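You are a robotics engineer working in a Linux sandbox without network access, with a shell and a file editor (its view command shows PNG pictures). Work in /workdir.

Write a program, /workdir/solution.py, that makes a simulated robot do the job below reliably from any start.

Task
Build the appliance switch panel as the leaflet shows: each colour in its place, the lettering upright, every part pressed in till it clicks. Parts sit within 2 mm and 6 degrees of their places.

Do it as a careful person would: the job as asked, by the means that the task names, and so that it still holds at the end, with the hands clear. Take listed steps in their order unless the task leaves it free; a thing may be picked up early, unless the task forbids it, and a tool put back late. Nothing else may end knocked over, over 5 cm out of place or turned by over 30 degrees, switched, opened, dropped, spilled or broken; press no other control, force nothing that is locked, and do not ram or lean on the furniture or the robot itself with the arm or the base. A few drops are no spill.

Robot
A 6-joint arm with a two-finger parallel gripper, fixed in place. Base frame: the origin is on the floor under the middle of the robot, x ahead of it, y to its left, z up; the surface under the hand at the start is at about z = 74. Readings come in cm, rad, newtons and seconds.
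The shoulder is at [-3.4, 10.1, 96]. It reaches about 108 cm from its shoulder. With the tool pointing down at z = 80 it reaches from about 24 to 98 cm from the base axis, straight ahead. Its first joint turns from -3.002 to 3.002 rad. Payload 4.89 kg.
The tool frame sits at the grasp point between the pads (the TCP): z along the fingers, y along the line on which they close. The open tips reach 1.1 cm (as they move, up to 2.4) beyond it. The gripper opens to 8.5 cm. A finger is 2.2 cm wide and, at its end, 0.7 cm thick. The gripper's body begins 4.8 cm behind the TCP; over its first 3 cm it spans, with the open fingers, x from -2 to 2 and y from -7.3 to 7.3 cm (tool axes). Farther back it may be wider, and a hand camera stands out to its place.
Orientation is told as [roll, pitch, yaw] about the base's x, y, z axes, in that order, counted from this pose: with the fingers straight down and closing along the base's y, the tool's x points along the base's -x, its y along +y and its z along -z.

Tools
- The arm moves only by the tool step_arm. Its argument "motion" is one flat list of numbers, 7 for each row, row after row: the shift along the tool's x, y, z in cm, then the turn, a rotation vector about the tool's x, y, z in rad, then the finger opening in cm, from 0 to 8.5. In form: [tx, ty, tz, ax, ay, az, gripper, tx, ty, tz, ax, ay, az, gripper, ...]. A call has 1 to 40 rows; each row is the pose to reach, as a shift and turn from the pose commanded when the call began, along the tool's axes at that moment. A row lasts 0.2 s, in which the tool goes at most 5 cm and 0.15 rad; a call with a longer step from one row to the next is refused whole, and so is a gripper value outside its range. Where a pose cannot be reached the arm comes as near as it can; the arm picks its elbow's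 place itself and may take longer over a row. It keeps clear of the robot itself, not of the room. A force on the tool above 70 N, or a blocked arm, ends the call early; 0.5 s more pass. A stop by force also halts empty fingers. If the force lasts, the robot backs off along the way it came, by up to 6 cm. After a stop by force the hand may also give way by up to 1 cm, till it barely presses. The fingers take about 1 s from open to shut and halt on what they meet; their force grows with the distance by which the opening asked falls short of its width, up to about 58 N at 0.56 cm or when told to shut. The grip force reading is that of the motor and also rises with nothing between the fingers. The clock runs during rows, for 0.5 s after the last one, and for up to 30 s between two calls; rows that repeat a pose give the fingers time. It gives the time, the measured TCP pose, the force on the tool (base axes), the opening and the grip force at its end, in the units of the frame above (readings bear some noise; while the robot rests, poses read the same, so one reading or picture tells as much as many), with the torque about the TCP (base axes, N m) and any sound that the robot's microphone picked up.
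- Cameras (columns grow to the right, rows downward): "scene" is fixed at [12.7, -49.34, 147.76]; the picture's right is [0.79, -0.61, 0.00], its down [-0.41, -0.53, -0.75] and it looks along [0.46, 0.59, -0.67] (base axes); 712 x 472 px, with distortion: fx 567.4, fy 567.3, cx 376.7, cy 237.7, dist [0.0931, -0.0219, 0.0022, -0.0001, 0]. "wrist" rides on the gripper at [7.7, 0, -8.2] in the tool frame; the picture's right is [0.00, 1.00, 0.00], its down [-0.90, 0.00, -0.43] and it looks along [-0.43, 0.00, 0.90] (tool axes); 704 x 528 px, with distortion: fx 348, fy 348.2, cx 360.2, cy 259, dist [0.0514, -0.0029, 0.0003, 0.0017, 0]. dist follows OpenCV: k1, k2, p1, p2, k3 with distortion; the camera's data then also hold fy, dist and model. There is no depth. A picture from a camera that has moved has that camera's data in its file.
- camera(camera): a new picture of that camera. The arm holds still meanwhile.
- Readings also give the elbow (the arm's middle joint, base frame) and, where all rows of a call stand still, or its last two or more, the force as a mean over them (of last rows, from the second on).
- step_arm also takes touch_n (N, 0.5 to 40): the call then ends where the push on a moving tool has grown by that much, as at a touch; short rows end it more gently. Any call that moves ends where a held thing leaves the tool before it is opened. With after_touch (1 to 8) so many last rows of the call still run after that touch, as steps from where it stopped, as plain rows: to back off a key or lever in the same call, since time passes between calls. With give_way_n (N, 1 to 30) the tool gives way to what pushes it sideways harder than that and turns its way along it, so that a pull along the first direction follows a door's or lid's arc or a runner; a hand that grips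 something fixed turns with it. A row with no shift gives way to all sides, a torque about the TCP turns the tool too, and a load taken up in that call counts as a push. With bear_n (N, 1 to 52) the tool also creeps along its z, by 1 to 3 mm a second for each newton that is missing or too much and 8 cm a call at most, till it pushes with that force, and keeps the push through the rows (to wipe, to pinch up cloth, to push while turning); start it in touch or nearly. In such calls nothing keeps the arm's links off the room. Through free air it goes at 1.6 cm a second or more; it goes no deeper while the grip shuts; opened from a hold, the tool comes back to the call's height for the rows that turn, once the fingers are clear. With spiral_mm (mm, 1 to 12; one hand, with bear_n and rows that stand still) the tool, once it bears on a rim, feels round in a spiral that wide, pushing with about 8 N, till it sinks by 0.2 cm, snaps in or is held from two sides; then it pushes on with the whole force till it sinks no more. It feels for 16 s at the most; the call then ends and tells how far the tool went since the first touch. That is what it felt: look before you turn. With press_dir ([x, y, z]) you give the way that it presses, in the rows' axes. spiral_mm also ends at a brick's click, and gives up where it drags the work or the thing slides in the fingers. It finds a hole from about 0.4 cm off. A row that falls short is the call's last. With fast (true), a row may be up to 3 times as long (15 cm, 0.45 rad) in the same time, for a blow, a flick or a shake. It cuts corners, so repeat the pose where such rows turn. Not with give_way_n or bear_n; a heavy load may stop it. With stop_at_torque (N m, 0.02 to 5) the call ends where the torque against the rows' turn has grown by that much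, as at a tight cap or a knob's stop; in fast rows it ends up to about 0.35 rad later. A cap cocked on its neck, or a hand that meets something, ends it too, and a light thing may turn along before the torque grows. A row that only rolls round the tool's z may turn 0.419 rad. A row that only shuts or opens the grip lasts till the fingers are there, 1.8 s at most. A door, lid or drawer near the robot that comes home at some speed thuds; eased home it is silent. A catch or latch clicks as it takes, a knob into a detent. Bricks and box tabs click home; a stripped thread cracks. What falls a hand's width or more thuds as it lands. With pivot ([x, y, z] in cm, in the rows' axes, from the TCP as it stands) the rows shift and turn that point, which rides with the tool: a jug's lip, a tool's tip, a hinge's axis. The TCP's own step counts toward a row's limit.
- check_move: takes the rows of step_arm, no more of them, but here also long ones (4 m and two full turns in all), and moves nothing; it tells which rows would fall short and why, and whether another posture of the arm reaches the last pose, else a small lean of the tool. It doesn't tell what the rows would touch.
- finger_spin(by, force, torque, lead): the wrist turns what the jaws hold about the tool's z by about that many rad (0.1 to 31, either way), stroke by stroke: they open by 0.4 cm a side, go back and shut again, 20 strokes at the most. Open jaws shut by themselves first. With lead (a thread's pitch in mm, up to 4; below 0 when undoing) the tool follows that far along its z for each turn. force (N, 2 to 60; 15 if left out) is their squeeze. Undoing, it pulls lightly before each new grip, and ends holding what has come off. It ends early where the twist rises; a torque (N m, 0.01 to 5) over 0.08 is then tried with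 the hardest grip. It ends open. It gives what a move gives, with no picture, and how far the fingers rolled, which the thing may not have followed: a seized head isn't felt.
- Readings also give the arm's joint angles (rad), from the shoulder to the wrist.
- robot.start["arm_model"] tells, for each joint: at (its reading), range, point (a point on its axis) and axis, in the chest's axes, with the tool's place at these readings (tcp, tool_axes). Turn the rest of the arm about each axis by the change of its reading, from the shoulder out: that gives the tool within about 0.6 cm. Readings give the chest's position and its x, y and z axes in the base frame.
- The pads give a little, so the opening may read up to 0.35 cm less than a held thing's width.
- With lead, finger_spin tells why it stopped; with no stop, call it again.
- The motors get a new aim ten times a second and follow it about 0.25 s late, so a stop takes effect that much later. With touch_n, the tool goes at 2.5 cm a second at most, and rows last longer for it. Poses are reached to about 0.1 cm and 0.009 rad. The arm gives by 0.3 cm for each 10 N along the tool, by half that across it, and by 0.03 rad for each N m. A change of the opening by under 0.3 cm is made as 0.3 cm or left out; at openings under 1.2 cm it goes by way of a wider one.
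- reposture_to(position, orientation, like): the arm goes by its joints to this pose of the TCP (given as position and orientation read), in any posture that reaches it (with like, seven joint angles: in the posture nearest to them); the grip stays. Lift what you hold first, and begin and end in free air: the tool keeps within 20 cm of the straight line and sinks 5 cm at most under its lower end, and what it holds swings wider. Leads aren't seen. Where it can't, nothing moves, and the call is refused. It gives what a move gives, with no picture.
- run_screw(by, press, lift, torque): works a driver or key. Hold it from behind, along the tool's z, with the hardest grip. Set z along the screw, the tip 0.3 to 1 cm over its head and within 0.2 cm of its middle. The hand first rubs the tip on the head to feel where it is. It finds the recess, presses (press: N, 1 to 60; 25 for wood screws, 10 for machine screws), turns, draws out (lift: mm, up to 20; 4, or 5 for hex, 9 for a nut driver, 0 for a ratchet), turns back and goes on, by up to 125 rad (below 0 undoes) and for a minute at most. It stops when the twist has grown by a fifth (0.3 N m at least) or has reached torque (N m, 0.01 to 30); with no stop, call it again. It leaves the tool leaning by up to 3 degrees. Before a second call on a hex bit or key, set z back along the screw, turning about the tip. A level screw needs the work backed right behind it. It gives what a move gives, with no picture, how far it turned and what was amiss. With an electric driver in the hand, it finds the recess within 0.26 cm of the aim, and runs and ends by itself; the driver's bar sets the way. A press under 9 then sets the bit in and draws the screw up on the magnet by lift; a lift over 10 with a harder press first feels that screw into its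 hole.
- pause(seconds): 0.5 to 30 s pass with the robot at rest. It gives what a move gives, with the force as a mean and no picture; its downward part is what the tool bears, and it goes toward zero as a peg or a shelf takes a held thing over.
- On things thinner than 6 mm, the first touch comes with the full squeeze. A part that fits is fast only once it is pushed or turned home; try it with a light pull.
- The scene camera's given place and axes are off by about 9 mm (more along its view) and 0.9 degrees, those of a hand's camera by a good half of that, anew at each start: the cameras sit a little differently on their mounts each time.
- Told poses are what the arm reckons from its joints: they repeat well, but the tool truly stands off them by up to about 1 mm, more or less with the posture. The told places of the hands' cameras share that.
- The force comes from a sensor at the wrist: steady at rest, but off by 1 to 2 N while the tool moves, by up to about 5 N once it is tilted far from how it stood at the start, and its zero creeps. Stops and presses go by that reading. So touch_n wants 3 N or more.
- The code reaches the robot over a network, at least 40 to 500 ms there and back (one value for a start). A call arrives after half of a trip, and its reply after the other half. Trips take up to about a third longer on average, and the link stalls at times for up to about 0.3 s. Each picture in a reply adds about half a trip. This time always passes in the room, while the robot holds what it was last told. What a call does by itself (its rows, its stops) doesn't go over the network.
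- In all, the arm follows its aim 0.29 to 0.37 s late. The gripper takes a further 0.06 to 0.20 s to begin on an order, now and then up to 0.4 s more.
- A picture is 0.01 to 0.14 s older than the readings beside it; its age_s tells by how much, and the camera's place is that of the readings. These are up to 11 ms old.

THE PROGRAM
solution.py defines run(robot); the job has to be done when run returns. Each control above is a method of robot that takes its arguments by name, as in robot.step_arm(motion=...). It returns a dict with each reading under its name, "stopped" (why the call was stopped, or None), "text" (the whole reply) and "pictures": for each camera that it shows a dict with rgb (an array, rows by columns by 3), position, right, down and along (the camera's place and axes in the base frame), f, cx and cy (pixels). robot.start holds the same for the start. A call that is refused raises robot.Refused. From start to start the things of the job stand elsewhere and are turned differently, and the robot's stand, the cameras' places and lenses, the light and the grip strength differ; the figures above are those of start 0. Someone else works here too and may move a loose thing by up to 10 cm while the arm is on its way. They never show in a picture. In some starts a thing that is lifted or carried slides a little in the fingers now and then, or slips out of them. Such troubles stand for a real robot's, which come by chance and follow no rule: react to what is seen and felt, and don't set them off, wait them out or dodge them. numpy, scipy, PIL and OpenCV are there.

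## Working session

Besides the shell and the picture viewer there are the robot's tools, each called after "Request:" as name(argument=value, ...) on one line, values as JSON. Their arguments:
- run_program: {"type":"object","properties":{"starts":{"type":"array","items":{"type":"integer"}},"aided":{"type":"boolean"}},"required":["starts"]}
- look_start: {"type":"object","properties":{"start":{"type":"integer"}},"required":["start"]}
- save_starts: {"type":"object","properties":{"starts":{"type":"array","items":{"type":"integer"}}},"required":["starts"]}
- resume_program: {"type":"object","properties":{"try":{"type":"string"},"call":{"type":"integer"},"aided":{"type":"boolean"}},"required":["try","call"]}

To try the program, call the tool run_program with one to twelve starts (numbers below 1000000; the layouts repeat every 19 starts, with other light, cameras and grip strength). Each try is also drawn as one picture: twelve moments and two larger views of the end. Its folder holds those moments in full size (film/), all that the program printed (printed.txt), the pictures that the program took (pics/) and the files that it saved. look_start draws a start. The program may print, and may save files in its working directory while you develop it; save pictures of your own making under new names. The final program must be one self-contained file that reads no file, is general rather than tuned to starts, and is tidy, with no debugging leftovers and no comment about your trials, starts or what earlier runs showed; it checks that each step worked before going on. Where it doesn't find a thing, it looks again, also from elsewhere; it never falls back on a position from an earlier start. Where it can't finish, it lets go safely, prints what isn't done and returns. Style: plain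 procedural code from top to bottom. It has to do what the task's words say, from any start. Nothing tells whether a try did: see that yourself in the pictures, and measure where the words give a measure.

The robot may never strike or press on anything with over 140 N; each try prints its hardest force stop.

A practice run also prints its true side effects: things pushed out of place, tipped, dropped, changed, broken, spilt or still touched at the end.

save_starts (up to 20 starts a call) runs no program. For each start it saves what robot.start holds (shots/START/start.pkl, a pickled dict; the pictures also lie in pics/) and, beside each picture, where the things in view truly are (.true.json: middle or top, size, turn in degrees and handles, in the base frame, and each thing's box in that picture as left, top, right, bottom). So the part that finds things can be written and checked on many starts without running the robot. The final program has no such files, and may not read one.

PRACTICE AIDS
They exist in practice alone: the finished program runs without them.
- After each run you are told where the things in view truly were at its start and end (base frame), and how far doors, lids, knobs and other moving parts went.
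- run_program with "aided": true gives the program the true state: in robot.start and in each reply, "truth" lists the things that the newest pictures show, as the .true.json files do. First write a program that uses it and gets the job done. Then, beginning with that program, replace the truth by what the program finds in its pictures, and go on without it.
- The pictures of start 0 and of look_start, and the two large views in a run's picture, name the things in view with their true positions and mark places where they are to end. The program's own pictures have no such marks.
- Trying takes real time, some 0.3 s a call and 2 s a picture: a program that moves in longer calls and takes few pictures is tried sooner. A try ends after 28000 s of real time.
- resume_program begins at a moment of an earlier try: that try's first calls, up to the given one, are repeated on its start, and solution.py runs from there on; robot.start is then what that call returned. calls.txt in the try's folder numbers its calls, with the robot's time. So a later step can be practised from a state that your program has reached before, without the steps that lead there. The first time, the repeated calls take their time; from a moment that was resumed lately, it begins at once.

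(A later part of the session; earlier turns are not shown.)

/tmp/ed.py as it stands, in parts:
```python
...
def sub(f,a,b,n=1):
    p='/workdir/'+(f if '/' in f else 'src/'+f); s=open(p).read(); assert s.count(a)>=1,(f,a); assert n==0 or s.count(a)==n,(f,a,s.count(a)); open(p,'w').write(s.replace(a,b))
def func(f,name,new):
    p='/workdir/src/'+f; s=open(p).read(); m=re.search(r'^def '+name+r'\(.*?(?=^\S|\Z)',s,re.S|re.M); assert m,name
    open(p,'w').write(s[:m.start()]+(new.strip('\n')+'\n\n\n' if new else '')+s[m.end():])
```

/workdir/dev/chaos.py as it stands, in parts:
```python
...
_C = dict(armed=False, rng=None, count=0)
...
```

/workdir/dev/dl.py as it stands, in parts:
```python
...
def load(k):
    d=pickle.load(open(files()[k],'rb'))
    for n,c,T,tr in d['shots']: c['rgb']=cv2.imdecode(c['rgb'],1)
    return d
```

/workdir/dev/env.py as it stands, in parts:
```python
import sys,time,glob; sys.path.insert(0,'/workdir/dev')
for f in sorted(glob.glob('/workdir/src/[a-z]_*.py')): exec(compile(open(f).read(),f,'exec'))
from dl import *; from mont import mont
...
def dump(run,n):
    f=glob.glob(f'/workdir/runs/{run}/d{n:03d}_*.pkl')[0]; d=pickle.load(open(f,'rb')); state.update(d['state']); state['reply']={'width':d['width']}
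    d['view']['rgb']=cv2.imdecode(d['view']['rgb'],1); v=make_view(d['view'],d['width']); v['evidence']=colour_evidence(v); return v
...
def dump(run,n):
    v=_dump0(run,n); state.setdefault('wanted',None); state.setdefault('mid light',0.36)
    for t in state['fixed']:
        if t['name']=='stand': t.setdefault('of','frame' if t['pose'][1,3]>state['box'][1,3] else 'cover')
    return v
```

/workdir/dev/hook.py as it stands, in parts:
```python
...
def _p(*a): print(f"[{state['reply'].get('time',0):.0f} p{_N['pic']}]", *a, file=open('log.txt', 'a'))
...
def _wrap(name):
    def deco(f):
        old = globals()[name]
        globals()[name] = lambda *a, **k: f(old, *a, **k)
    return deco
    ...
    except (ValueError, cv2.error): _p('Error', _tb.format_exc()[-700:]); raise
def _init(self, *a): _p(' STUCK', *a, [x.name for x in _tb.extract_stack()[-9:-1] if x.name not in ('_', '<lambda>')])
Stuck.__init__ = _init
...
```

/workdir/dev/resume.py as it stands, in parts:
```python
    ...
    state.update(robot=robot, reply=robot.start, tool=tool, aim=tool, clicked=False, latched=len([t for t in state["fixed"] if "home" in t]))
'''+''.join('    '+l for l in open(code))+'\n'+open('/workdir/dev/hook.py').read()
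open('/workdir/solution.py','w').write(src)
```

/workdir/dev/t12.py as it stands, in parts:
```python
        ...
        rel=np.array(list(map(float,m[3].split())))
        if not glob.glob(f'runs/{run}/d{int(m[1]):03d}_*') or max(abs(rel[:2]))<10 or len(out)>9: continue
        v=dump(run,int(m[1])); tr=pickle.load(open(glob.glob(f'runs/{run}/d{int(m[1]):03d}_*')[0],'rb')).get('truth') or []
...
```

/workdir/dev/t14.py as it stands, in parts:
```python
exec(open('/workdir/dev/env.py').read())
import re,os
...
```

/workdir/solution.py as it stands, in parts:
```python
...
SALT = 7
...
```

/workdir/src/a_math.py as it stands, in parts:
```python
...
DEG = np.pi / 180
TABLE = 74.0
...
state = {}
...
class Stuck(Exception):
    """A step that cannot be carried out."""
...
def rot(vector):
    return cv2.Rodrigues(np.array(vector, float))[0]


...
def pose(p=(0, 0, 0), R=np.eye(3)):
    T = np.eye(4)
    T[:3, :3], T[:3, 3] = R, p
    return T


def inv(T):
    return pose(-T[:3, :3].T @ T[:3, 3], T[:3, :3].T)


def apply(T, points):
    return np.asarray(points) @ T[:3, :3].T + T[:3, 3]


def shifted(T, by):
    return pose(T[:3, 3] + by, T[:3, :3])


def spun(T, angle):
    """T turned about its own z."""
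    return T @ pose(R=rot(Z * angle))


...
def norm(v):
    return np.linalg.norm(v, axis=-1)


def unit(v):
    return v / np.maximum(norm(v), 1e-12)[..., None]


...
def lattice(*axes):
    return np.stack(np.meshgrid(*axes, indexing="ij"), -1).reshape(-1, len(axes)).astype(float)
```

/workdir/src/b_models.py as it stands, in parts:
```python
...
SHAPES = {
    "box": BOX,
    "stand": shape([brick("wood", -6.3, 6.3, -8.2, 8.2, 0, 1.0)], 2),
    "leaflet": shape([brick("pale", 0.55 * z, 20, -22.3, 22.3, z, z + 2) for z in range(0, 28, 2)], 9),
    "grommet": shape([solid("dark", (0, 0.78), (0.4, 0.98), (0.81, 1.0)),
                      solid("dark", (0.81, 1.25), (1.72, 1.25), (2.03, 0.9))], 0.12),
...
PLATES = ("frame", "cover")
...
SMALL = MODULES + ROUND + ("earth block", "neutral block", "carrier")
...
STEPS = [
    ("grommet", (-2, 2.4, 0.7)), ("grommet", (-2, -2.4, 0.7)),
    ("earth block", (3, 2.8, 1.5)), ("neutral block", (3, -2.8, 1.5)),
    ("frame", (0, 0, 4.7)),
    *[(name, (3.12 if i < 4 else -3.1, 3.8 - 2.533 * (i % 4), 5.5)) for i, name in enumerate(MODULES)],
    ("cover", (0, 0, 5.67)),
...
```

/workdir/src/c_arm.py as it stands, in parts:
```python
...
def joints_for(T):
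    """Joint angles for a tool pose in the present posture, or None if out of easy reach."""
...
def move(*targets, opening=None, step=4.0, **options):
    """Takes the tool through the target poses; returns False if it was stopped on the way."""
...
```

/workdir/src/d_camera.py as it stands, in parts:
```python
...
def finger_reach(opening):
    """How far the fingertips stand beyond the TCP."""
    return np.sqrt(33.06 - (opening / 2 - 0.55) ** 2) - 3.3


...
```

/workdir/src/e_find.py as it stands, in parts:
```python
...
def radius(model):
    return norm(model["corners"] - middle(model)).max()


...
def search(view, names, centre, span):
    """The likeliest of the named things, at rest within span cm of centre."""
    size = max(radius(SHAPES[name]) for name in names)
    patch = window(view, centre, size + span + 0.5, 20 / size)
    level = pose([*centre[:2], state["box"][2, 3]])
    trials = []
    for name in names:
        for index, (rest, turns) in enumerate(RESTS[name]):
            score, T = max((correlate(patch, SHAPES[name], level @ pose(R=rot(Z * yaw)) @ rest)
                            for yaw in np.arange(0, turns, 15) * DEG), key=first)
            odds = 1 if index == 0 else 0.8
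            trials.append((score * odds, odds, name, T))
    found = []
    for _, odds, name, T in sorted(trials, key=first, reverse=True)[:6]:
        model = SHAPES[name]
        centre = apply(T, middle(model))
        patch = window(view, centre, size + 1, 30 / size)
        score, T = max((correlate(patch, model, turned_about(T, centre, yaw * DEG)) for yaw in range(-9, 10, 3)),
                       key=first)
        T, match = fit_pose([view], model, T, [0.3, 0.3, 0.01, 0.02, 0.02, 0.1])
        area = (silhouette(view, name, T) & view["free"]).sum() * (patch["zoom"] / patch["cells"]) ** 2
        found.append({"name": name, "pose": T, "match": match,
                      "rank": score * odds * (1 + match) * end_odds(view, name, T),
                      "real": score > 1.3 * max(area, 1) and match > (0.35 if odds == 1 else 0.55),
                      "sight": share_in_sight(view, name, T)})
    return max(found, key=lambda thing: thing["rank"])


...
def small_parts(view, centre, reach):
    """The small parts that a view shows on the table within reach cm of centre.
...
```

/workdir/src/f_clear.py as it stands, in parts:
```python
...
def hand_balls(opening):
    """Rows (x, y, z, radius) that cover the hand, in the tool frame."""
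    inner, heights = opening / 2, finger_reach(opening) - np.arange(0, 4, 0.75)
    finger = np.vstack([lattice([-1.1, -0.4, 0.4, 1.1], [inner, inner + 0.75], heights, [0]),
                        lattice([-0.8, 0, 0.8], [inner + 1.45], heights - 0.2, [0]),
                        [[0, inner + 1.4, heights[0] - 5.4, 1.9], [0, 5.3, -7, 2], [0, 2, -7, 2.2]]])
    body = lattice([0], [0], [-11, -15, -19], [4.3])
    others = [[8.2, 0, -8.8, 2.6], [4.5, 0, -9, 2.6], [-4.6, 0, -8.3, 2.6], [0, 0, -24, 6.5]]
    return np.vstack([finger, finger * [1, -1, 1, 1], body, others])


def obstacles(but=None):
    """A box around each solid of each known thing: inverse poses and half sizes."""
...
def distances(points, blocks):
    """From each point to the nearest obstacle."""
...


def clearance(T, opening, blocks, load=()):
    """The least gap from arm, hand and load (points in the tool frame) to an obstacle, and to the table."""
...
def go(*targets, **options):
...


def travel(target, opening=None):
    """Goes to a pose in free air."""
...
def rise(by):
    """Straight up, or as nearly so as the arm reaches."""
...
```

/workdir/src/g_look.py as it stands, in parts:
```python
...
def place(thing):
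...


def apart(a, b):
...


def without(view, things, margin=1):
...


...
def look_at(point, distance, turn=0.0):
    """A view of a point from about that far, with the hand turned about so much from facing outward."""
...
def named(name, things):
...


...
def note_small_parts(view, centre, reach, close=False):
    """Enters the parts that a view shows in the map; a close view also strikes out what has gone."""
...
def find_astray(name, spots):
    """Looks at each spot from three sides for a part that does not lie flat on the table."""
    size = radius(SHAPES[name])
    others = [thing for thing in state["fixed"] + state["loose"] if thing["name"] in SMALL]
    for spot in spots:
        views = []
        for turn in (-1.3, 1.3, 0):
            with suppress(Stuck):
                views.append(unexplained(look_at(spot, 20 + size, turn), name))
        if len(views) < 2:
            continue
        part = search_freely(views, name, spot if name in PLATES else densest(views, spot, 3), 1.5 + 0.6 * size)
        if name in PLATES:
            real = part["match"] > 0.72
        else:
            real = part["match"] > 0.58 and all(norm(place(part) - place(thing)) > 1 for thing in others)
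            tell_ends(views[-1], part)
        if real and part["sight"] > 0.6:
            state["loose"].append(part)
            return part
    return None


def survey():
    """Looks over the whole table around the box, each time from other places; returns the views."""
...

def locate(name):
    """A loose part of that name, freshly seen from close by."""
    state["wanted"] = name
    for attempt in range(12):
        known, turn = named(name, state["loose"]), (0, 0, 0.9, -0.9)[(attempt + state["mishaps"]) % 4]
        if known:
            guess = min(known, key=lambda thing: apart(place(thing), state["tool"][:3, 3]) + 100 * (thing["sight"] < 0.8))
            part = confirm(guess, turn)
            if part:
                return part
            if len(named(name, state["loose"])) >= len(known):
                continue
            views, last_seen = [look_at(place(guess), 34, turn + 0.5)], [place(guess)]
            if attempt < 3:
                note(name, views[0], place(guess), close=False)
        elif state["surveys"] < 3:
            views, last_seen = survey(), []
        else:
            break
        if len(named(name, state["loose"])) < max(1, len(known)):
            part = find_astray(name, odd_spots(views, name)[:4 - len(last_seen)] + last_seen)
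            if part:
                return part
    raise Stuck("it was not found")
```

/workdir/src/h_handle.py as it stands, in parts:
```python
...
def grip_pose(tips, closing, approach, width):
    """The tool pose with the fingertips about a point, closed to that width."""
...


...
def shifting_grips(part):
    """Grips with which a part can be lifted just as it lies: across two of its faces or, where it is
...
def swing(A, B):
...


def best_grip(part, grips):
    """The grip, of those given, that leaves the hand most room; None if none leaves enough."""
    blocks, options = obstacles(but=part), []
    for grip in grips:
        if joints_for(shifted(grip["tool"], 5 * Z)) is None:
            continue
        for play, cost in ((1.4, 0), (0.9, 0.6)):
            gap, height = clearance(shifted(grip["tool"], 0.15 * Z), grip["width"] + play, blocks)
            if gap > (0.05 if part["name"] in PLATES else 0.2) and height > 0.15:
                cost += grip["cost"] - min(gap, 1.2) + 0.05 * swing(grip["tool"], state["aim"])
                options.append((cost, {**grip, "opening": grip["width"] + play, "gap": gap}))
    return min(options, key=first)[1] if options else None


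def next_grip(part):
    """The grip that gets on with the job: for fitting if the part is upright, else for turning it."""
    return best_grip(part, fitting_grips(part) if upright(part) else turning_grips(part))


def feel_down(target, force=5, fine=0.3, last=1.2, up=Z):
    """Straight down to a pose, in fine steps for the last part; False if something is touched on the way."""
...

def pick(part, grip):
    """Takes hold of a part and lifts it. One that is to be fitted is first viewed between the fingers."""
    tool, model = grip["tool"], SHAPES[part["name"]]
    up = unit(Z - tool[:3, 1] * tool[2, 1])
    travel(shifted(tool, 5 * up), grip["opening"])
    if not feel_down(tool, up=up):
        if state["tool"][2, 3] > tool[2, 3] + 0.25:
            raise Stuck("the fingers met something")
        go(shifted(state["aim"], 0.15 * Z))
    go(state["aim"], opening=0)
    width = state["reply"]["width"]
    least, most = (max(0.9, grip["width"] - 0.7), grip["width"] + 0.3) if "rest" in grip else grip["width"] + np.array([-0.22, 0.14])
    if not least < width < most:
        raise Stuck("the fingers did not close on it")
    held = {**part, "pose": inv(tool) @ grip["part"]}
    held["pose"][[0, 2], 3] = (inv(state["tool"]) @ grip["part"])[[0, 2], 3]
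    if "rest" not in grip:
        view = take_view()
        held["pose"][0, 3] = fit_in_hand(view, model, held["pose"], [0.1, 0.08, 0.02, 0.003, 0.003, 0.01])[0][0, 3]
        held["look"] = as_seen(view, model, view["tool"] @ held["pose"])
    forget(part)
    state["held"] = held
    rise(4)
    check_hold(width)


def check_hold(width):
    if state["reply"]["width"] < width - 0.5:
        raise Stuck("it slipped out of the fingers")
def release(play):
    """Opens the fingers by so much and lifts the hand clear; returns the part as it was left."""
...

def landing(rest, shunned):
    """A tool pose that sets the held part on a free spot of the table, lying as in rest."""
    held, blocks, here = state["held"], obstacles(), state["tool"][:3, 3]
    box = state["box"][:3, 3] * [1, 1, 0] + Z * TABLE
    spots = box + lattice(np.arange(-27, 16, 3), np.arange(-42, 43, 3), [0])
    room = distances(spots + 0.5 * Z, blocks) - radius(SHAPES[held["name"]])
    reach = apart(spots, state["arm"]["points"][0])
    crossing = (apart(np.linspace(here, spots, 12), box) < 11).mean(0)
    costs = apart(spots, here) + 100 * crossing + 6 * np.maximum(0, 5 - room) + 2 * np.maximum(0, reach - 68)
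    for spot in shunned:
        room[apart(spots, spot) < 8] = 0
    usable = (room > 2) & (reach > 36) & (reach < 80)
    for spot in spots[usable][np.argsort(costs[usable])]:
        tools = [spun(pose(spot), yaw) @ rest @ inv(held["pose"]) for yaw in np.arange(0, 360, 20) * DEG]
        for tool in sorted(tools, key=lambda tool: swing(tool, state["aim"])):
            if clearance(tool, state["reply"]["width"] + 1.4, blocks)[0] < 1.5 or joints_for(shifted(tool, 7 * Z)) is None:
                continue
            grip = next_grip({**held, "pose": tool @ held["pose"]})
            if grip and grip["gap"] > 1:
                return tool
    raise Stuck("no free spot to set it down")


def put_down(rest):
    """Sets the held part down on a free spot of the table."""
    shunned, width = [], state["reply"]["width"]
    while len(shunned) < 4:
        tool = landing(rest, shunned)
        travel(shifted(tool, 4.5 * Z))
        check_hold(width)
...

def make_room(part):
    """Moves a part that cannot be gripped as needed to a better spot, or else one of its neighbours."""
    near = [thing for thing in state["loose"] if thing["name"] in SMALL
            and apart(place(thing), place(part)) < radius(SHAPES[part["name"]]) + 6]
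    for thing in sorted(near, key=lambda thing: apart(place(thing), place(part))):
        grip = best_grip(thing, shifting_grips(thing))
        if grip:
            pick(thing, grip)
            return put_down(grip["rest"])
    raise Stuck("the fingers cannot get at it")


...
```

View /tmp/g.png

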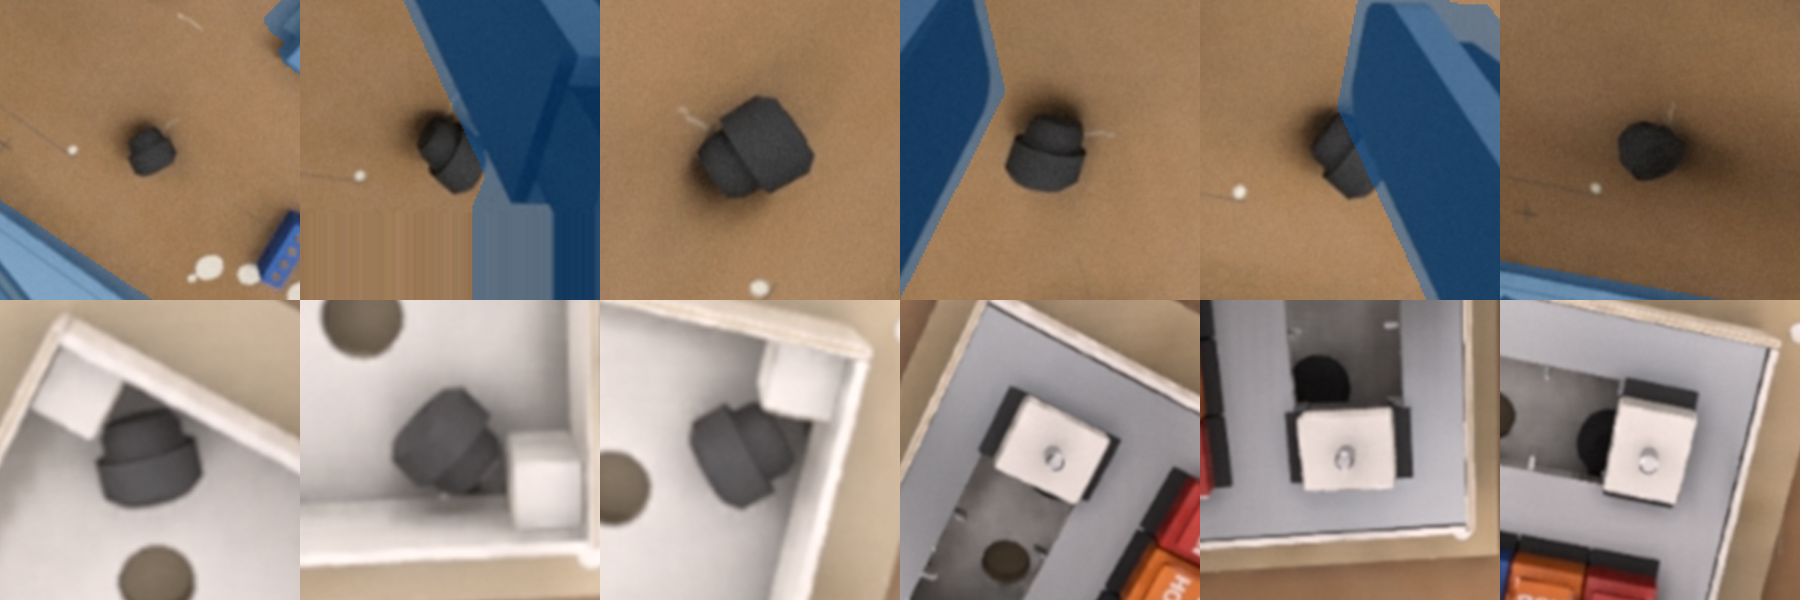

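```bash
cd /workdir; cat > /tmp/e6.py <<'E'
exec(open('/tmp/ed.py').read())
sub('f_clear.py','[inner, inner + 0.75], heights, [0])','[inner, inner + 0.4, inner + 0.75], heights, [0])')
func('h_handle.py','best_grip','''
def best_grip(part, grips):
    """The grip, of those given, that leaves the hand most room; None if none leaves enough.
    Nothing but the part may lie in the way of the closing fingers."""
    blocks, options = obstacles(but=part), []
    for grip in grips:
        if joints_for(shifted(grip["tool"], 5 * Z)) is None:
            continue
        width = grip["width"]
        swept = lattice([-1, 0, 1], [width / 2 + 0.15, -width / 2 - 0.15], finger_reach(width) - np.arange(3))
        for play, cost in ((1.4, 0), (0.9, 0.6)):
            tool = shifted(grip["tool"], 0.15 * Z)
            gap, height = clearance(tool, width + play, blocks)
            least = min(gap, distances(apply(tool, swept), blocks).min() + 0.08)
            if least > (0.05 if part["name"] in PLATES else 0.2) and height > 0.15:
                cost += grip["cost"] - min(gap, 1.2) + 0.05 * swing(tool, state["aim"])
                options.append((cost, {**grip, "opening": width + play, "gap": gap}))
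    return min(options, key=first)[1] if options else None
''')
sub('h_handle.py','''    state["held"] = held
    rise(4)
''','''    state["held"] = held
    if not move(shifted(state["aim"], 1.5 * Z), step=0.5, touch_n=25) and state["reply"]["width"] > 0.8:
        state["loose"].append(release(1.2))
        raise Stuck("it is held fast")
    check_hold(width)
    rise(2.5)
''')
func('h_handle.py','landing','''
def landing(rest, shunned):
    """A tool pose that sets the held part on a free spot of the table, lying as in rest;
    if possible, one from which it can be taken up again as it is needed."""
    held, blocks, here = state["held"], obstacles(), state["tool"][:3, 3]
    box = state["box"][:3, 3] * [1, 1, 0] + Z * TABLE
    spots = box + lattice(np.arange(-27, 16, 3), np.arange(-42, 43, 3), [0])
    room = distances(spots + 0.5 * Z, blocks) - radius(SHAPES[held["name"]])
    reach = apart(spots, state["arm"]["points"][0])
    over_box = (apart(np.linspace(here, spots, 12), box) < 11).mean(0)
    costs = apart(spots, here) + 100 * over_box + 6 * np.maximum(0, 5 - room) + 2 * np.maximum(0, reach - 68)
    for spot in shunned:
        room[apart(spots, spot) < 8] = 0
    usable, free = (room > 2) & (reach > 36) & (reach < 80), []
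    for spot in spots[usable][np.argsort(costs[usable])]:
        tools = [spun(pose(spot), yaw) @ rest @ inv(held["pose"]) for yaw in np.arange(0, 360, 20) * DEG]
        for tool in sorted(tools, key=lambda tool: swing(tool, state["aim"])):
            gap = clearance(tool, state["reply"]["width"] + 1.4, blocks)[0]
            if gap > 1.5 and joints_for(shifted(tool, 7 * Z)) is not None:
                free.append(tool)
                grip = next_grip({**held, "pose": tool @ held["pose"]})
                if grip and grip["gap"] > 1:
                    return tool
        if len(free) > 400:
            break
    if not free:
        raise Stuck("no free spot to set it down")
    return free[0]
''')
func('h_handle.py','make_room','''
def drag(part):
    """Draws a part out from the box's wall, under the shut fingertips."""
    way = unit((state["box"][:3, 3] - place(part)) * [1, 1, 0])
    top = np.r_[place(part)[:2], apply(part["pose"], SHAPES[part["name"]]["corners"])[:, 2].max()]
    blocks = obstacles(but=part)
    tools = [grip_pose(top + ahead * way, rot(Z * yaw) @ Y, -Z, 0)
             for ahead, yaw in lattice([0, 0.4], np.arange(0, 360, 15) * DEG)]
    gap, tool = max(((clearance(tool, 0, blocks)[0], tool) for tool in tools), key=first)
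    if gap < 0.1:
        raise Stuck("the fingers cannot get at it")
    travel(shifted(tool, 5 * Z), 0)
    feel_down(shifted(tool, -0.6 * Z), force=4, fine=0.2)
    go(shifted(state["aim"], -0.1 * Z))
    move(shifted(state["aim"], 2 * way), step=0.25, touch_n=8)
    rise(5)


def make_room(part):
    """Moves a part that cannot be gripped as needed to a better spot, or else one of its neighbours."""
    near = [thing for thing in state["loose"] if thing["name"] in SMALL
            and apart(place(thing), place(part)) < radius(SHAPES[part["name"]]) + 6]
    for thing in sorted(near, key=lambda thing: apart(place(thing), place(part))):
        grip = best_grip(thing, shifting_grips(thing))
        if grip:
            pick(thing, grip)
            return put_down(grip["rest"])
        if thing is part and np.abs(apply(inv(state["box"]), place(part))[:2]).max() < 7:
            return drag(part)
    raise Stuck("the fingers cannot get at it")
''')
sub('g_look.py','''            real = part["match"] > 0.58 and all(norm(place(part) - place(thing)) > 1 for thing in others)
''','''            distinct = all(norm(place(part) - place(thing)) > 1 for thing in others)
            real = distinct and part["match"] > 0.58 - 0.04 * state["surveys"]
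''')
sub('g_look.py','''def locate(name):''','''def recheck_surplus():
    """Where the map holds more parts of a kind than the kit does, one was mistaken: looks at them closely."""
    for thing in sorted(state["loose"], key=lambda thing: thing["match"]):
        name = thing["name"]
        if name in SMALL and len(named(name, state["loose"] + state["fixed"])) > list(map(first, STEPS)).count(name):
            with suppress(Stuck):
                note_small_parts(look_at(place(thing), 20, 0.6 * state["surveys"] - 1.2), place(thing), 11, close=True)


def locate(name):''')
sub('g_look.py','''            views, last_seen = survey(), []
''','''            views, last_seen = survey(), []
            recheck_surplus()
''')
sub('e_find.py','score * odds * (1 + match) * end_odds','score * odds * (0.5 + match) * end_odds')
sub('dev/hook.py',"def _init(self, *a)","""@_wrap('drag')
def _(f, part):
    f(part); _p('  DRAG', part['name'], state['reply']['wrist_force'])
def _init(self, *a)""")
sub('dev/log.sh','FREE|','FREE|DRAG|')
E
cp -r src /tmp/src_v4; python /tmp/e6.py; cat > dev/t15.py <<'E'
import sys
SRC=sys.argv[1]
exec(open('/workdir/dev/env.py').read().replace('/workdir/src',SRC))
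import re,os
n=bad=0
for f in sorted(glob.glob('runs/02[01]_start*/log.txt')):
    run=f.split('/')[1]; seen=[]
    for m in re.finditer(r'p(\d+)\]  locate ([a-z ]+) \[(.*?)\] tilt (\d+) (.*)pics [12] ',open(f).read()):
        name=m[2]; rel=np.array(list(map(float,m[3].split())))
        if name in PLATES or any(norm(rel-s)<.5 for s in seen): continue
        seen.append(rel); fn=glob.glob(f'runs/{run}/d{int(m[1]):03d}_*')
        if not fn: continue
        v=dump(run,int(m[1])); tr=pickle.load(open(fn[0],'rb')).get('truth') or []
        p=state['box'][:3,3]+rel; t=min((t for t in tr if name.split()[0] in t['name']),key=lambda t:norm(t['centre']-p),default=None)
        if not t or apart(np.array(t['centre']),p)>2.5: continue
        c=np.array(t['centre']); P=small_parts(without(v,state['fixed']),c,2.5); n+=1
        q=min(P,key=lambda q:norm(place(q)-c),default=None); tl=q and np.arccos(np.clip(q['pose'][2,2],-1,1))/DEG
        if not q or abs(tl-t['tilt'])>15 or q['name'].replace('fan','dimmer')!=name.replace('fan','dimmer') or norm(place(q)-c)>.5:
            bad+=1; print(run,m[1],name,t['tilt'],q and (q['name'],round(tl),round(q['match'],2)),flush=True)
print(SRC,bad,n)
E
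python dev/t15.py /tmp/src_v4 > /tmp/o1.txt & python dev/t15.py /workdir/src > /tmp/o2.txt; wait; cat /tmp/o1.txt /tmp/o2.txt
```

```text
021_start37 103 knob 86 ('knob', 0, 0.59)
021_start46 159 knob 86 ('knob', 0, 0.42)
021_start47 23 grommet 90 ('grommet', 0, 0.58)
/tmp/src_v4 3 592
020_start8 60 neutral block 180 ('neutral block', 90, 0.8)
021_start37 103 knob 86 ('knob', 0, 0.59)
021_start47 23 grommet 90 ('grommet', 0, 0.58)
/workdir/src 3 592
```

```bash
cd /workdir; cat > dev/chaos3.py <<'E'
_ALL = list(STEPS)
@_wrap('fit_part')
def _(f, name, home):
    if _C['rng'] is None:
        seed = SALT + int(abs(state['robot'].start['position'][0] * 100 + state['robot'].start['pictures']['wrist']['f'] * 10))
        _C.update(rng=np.random.default_rng(seed), after=lambda h: None, fails=0)
    if name == 'frame': raise Stuck('end of test')
    _C['armed'] = True; _C['radius'] = _C['rng'].choice([7, 9])
    try: f(name, home)
    except Stuck as e:
        _p('GAVE UP', name, e); raise
TRIES = 5
E
(cat src/[a-z]_*.py dev/hook.py dev/chaos.py; echo "SALT = 8"; cat dev/chaos3.py) > solution.py; python -m py_compile solution.py
```

```text
(no output)
```

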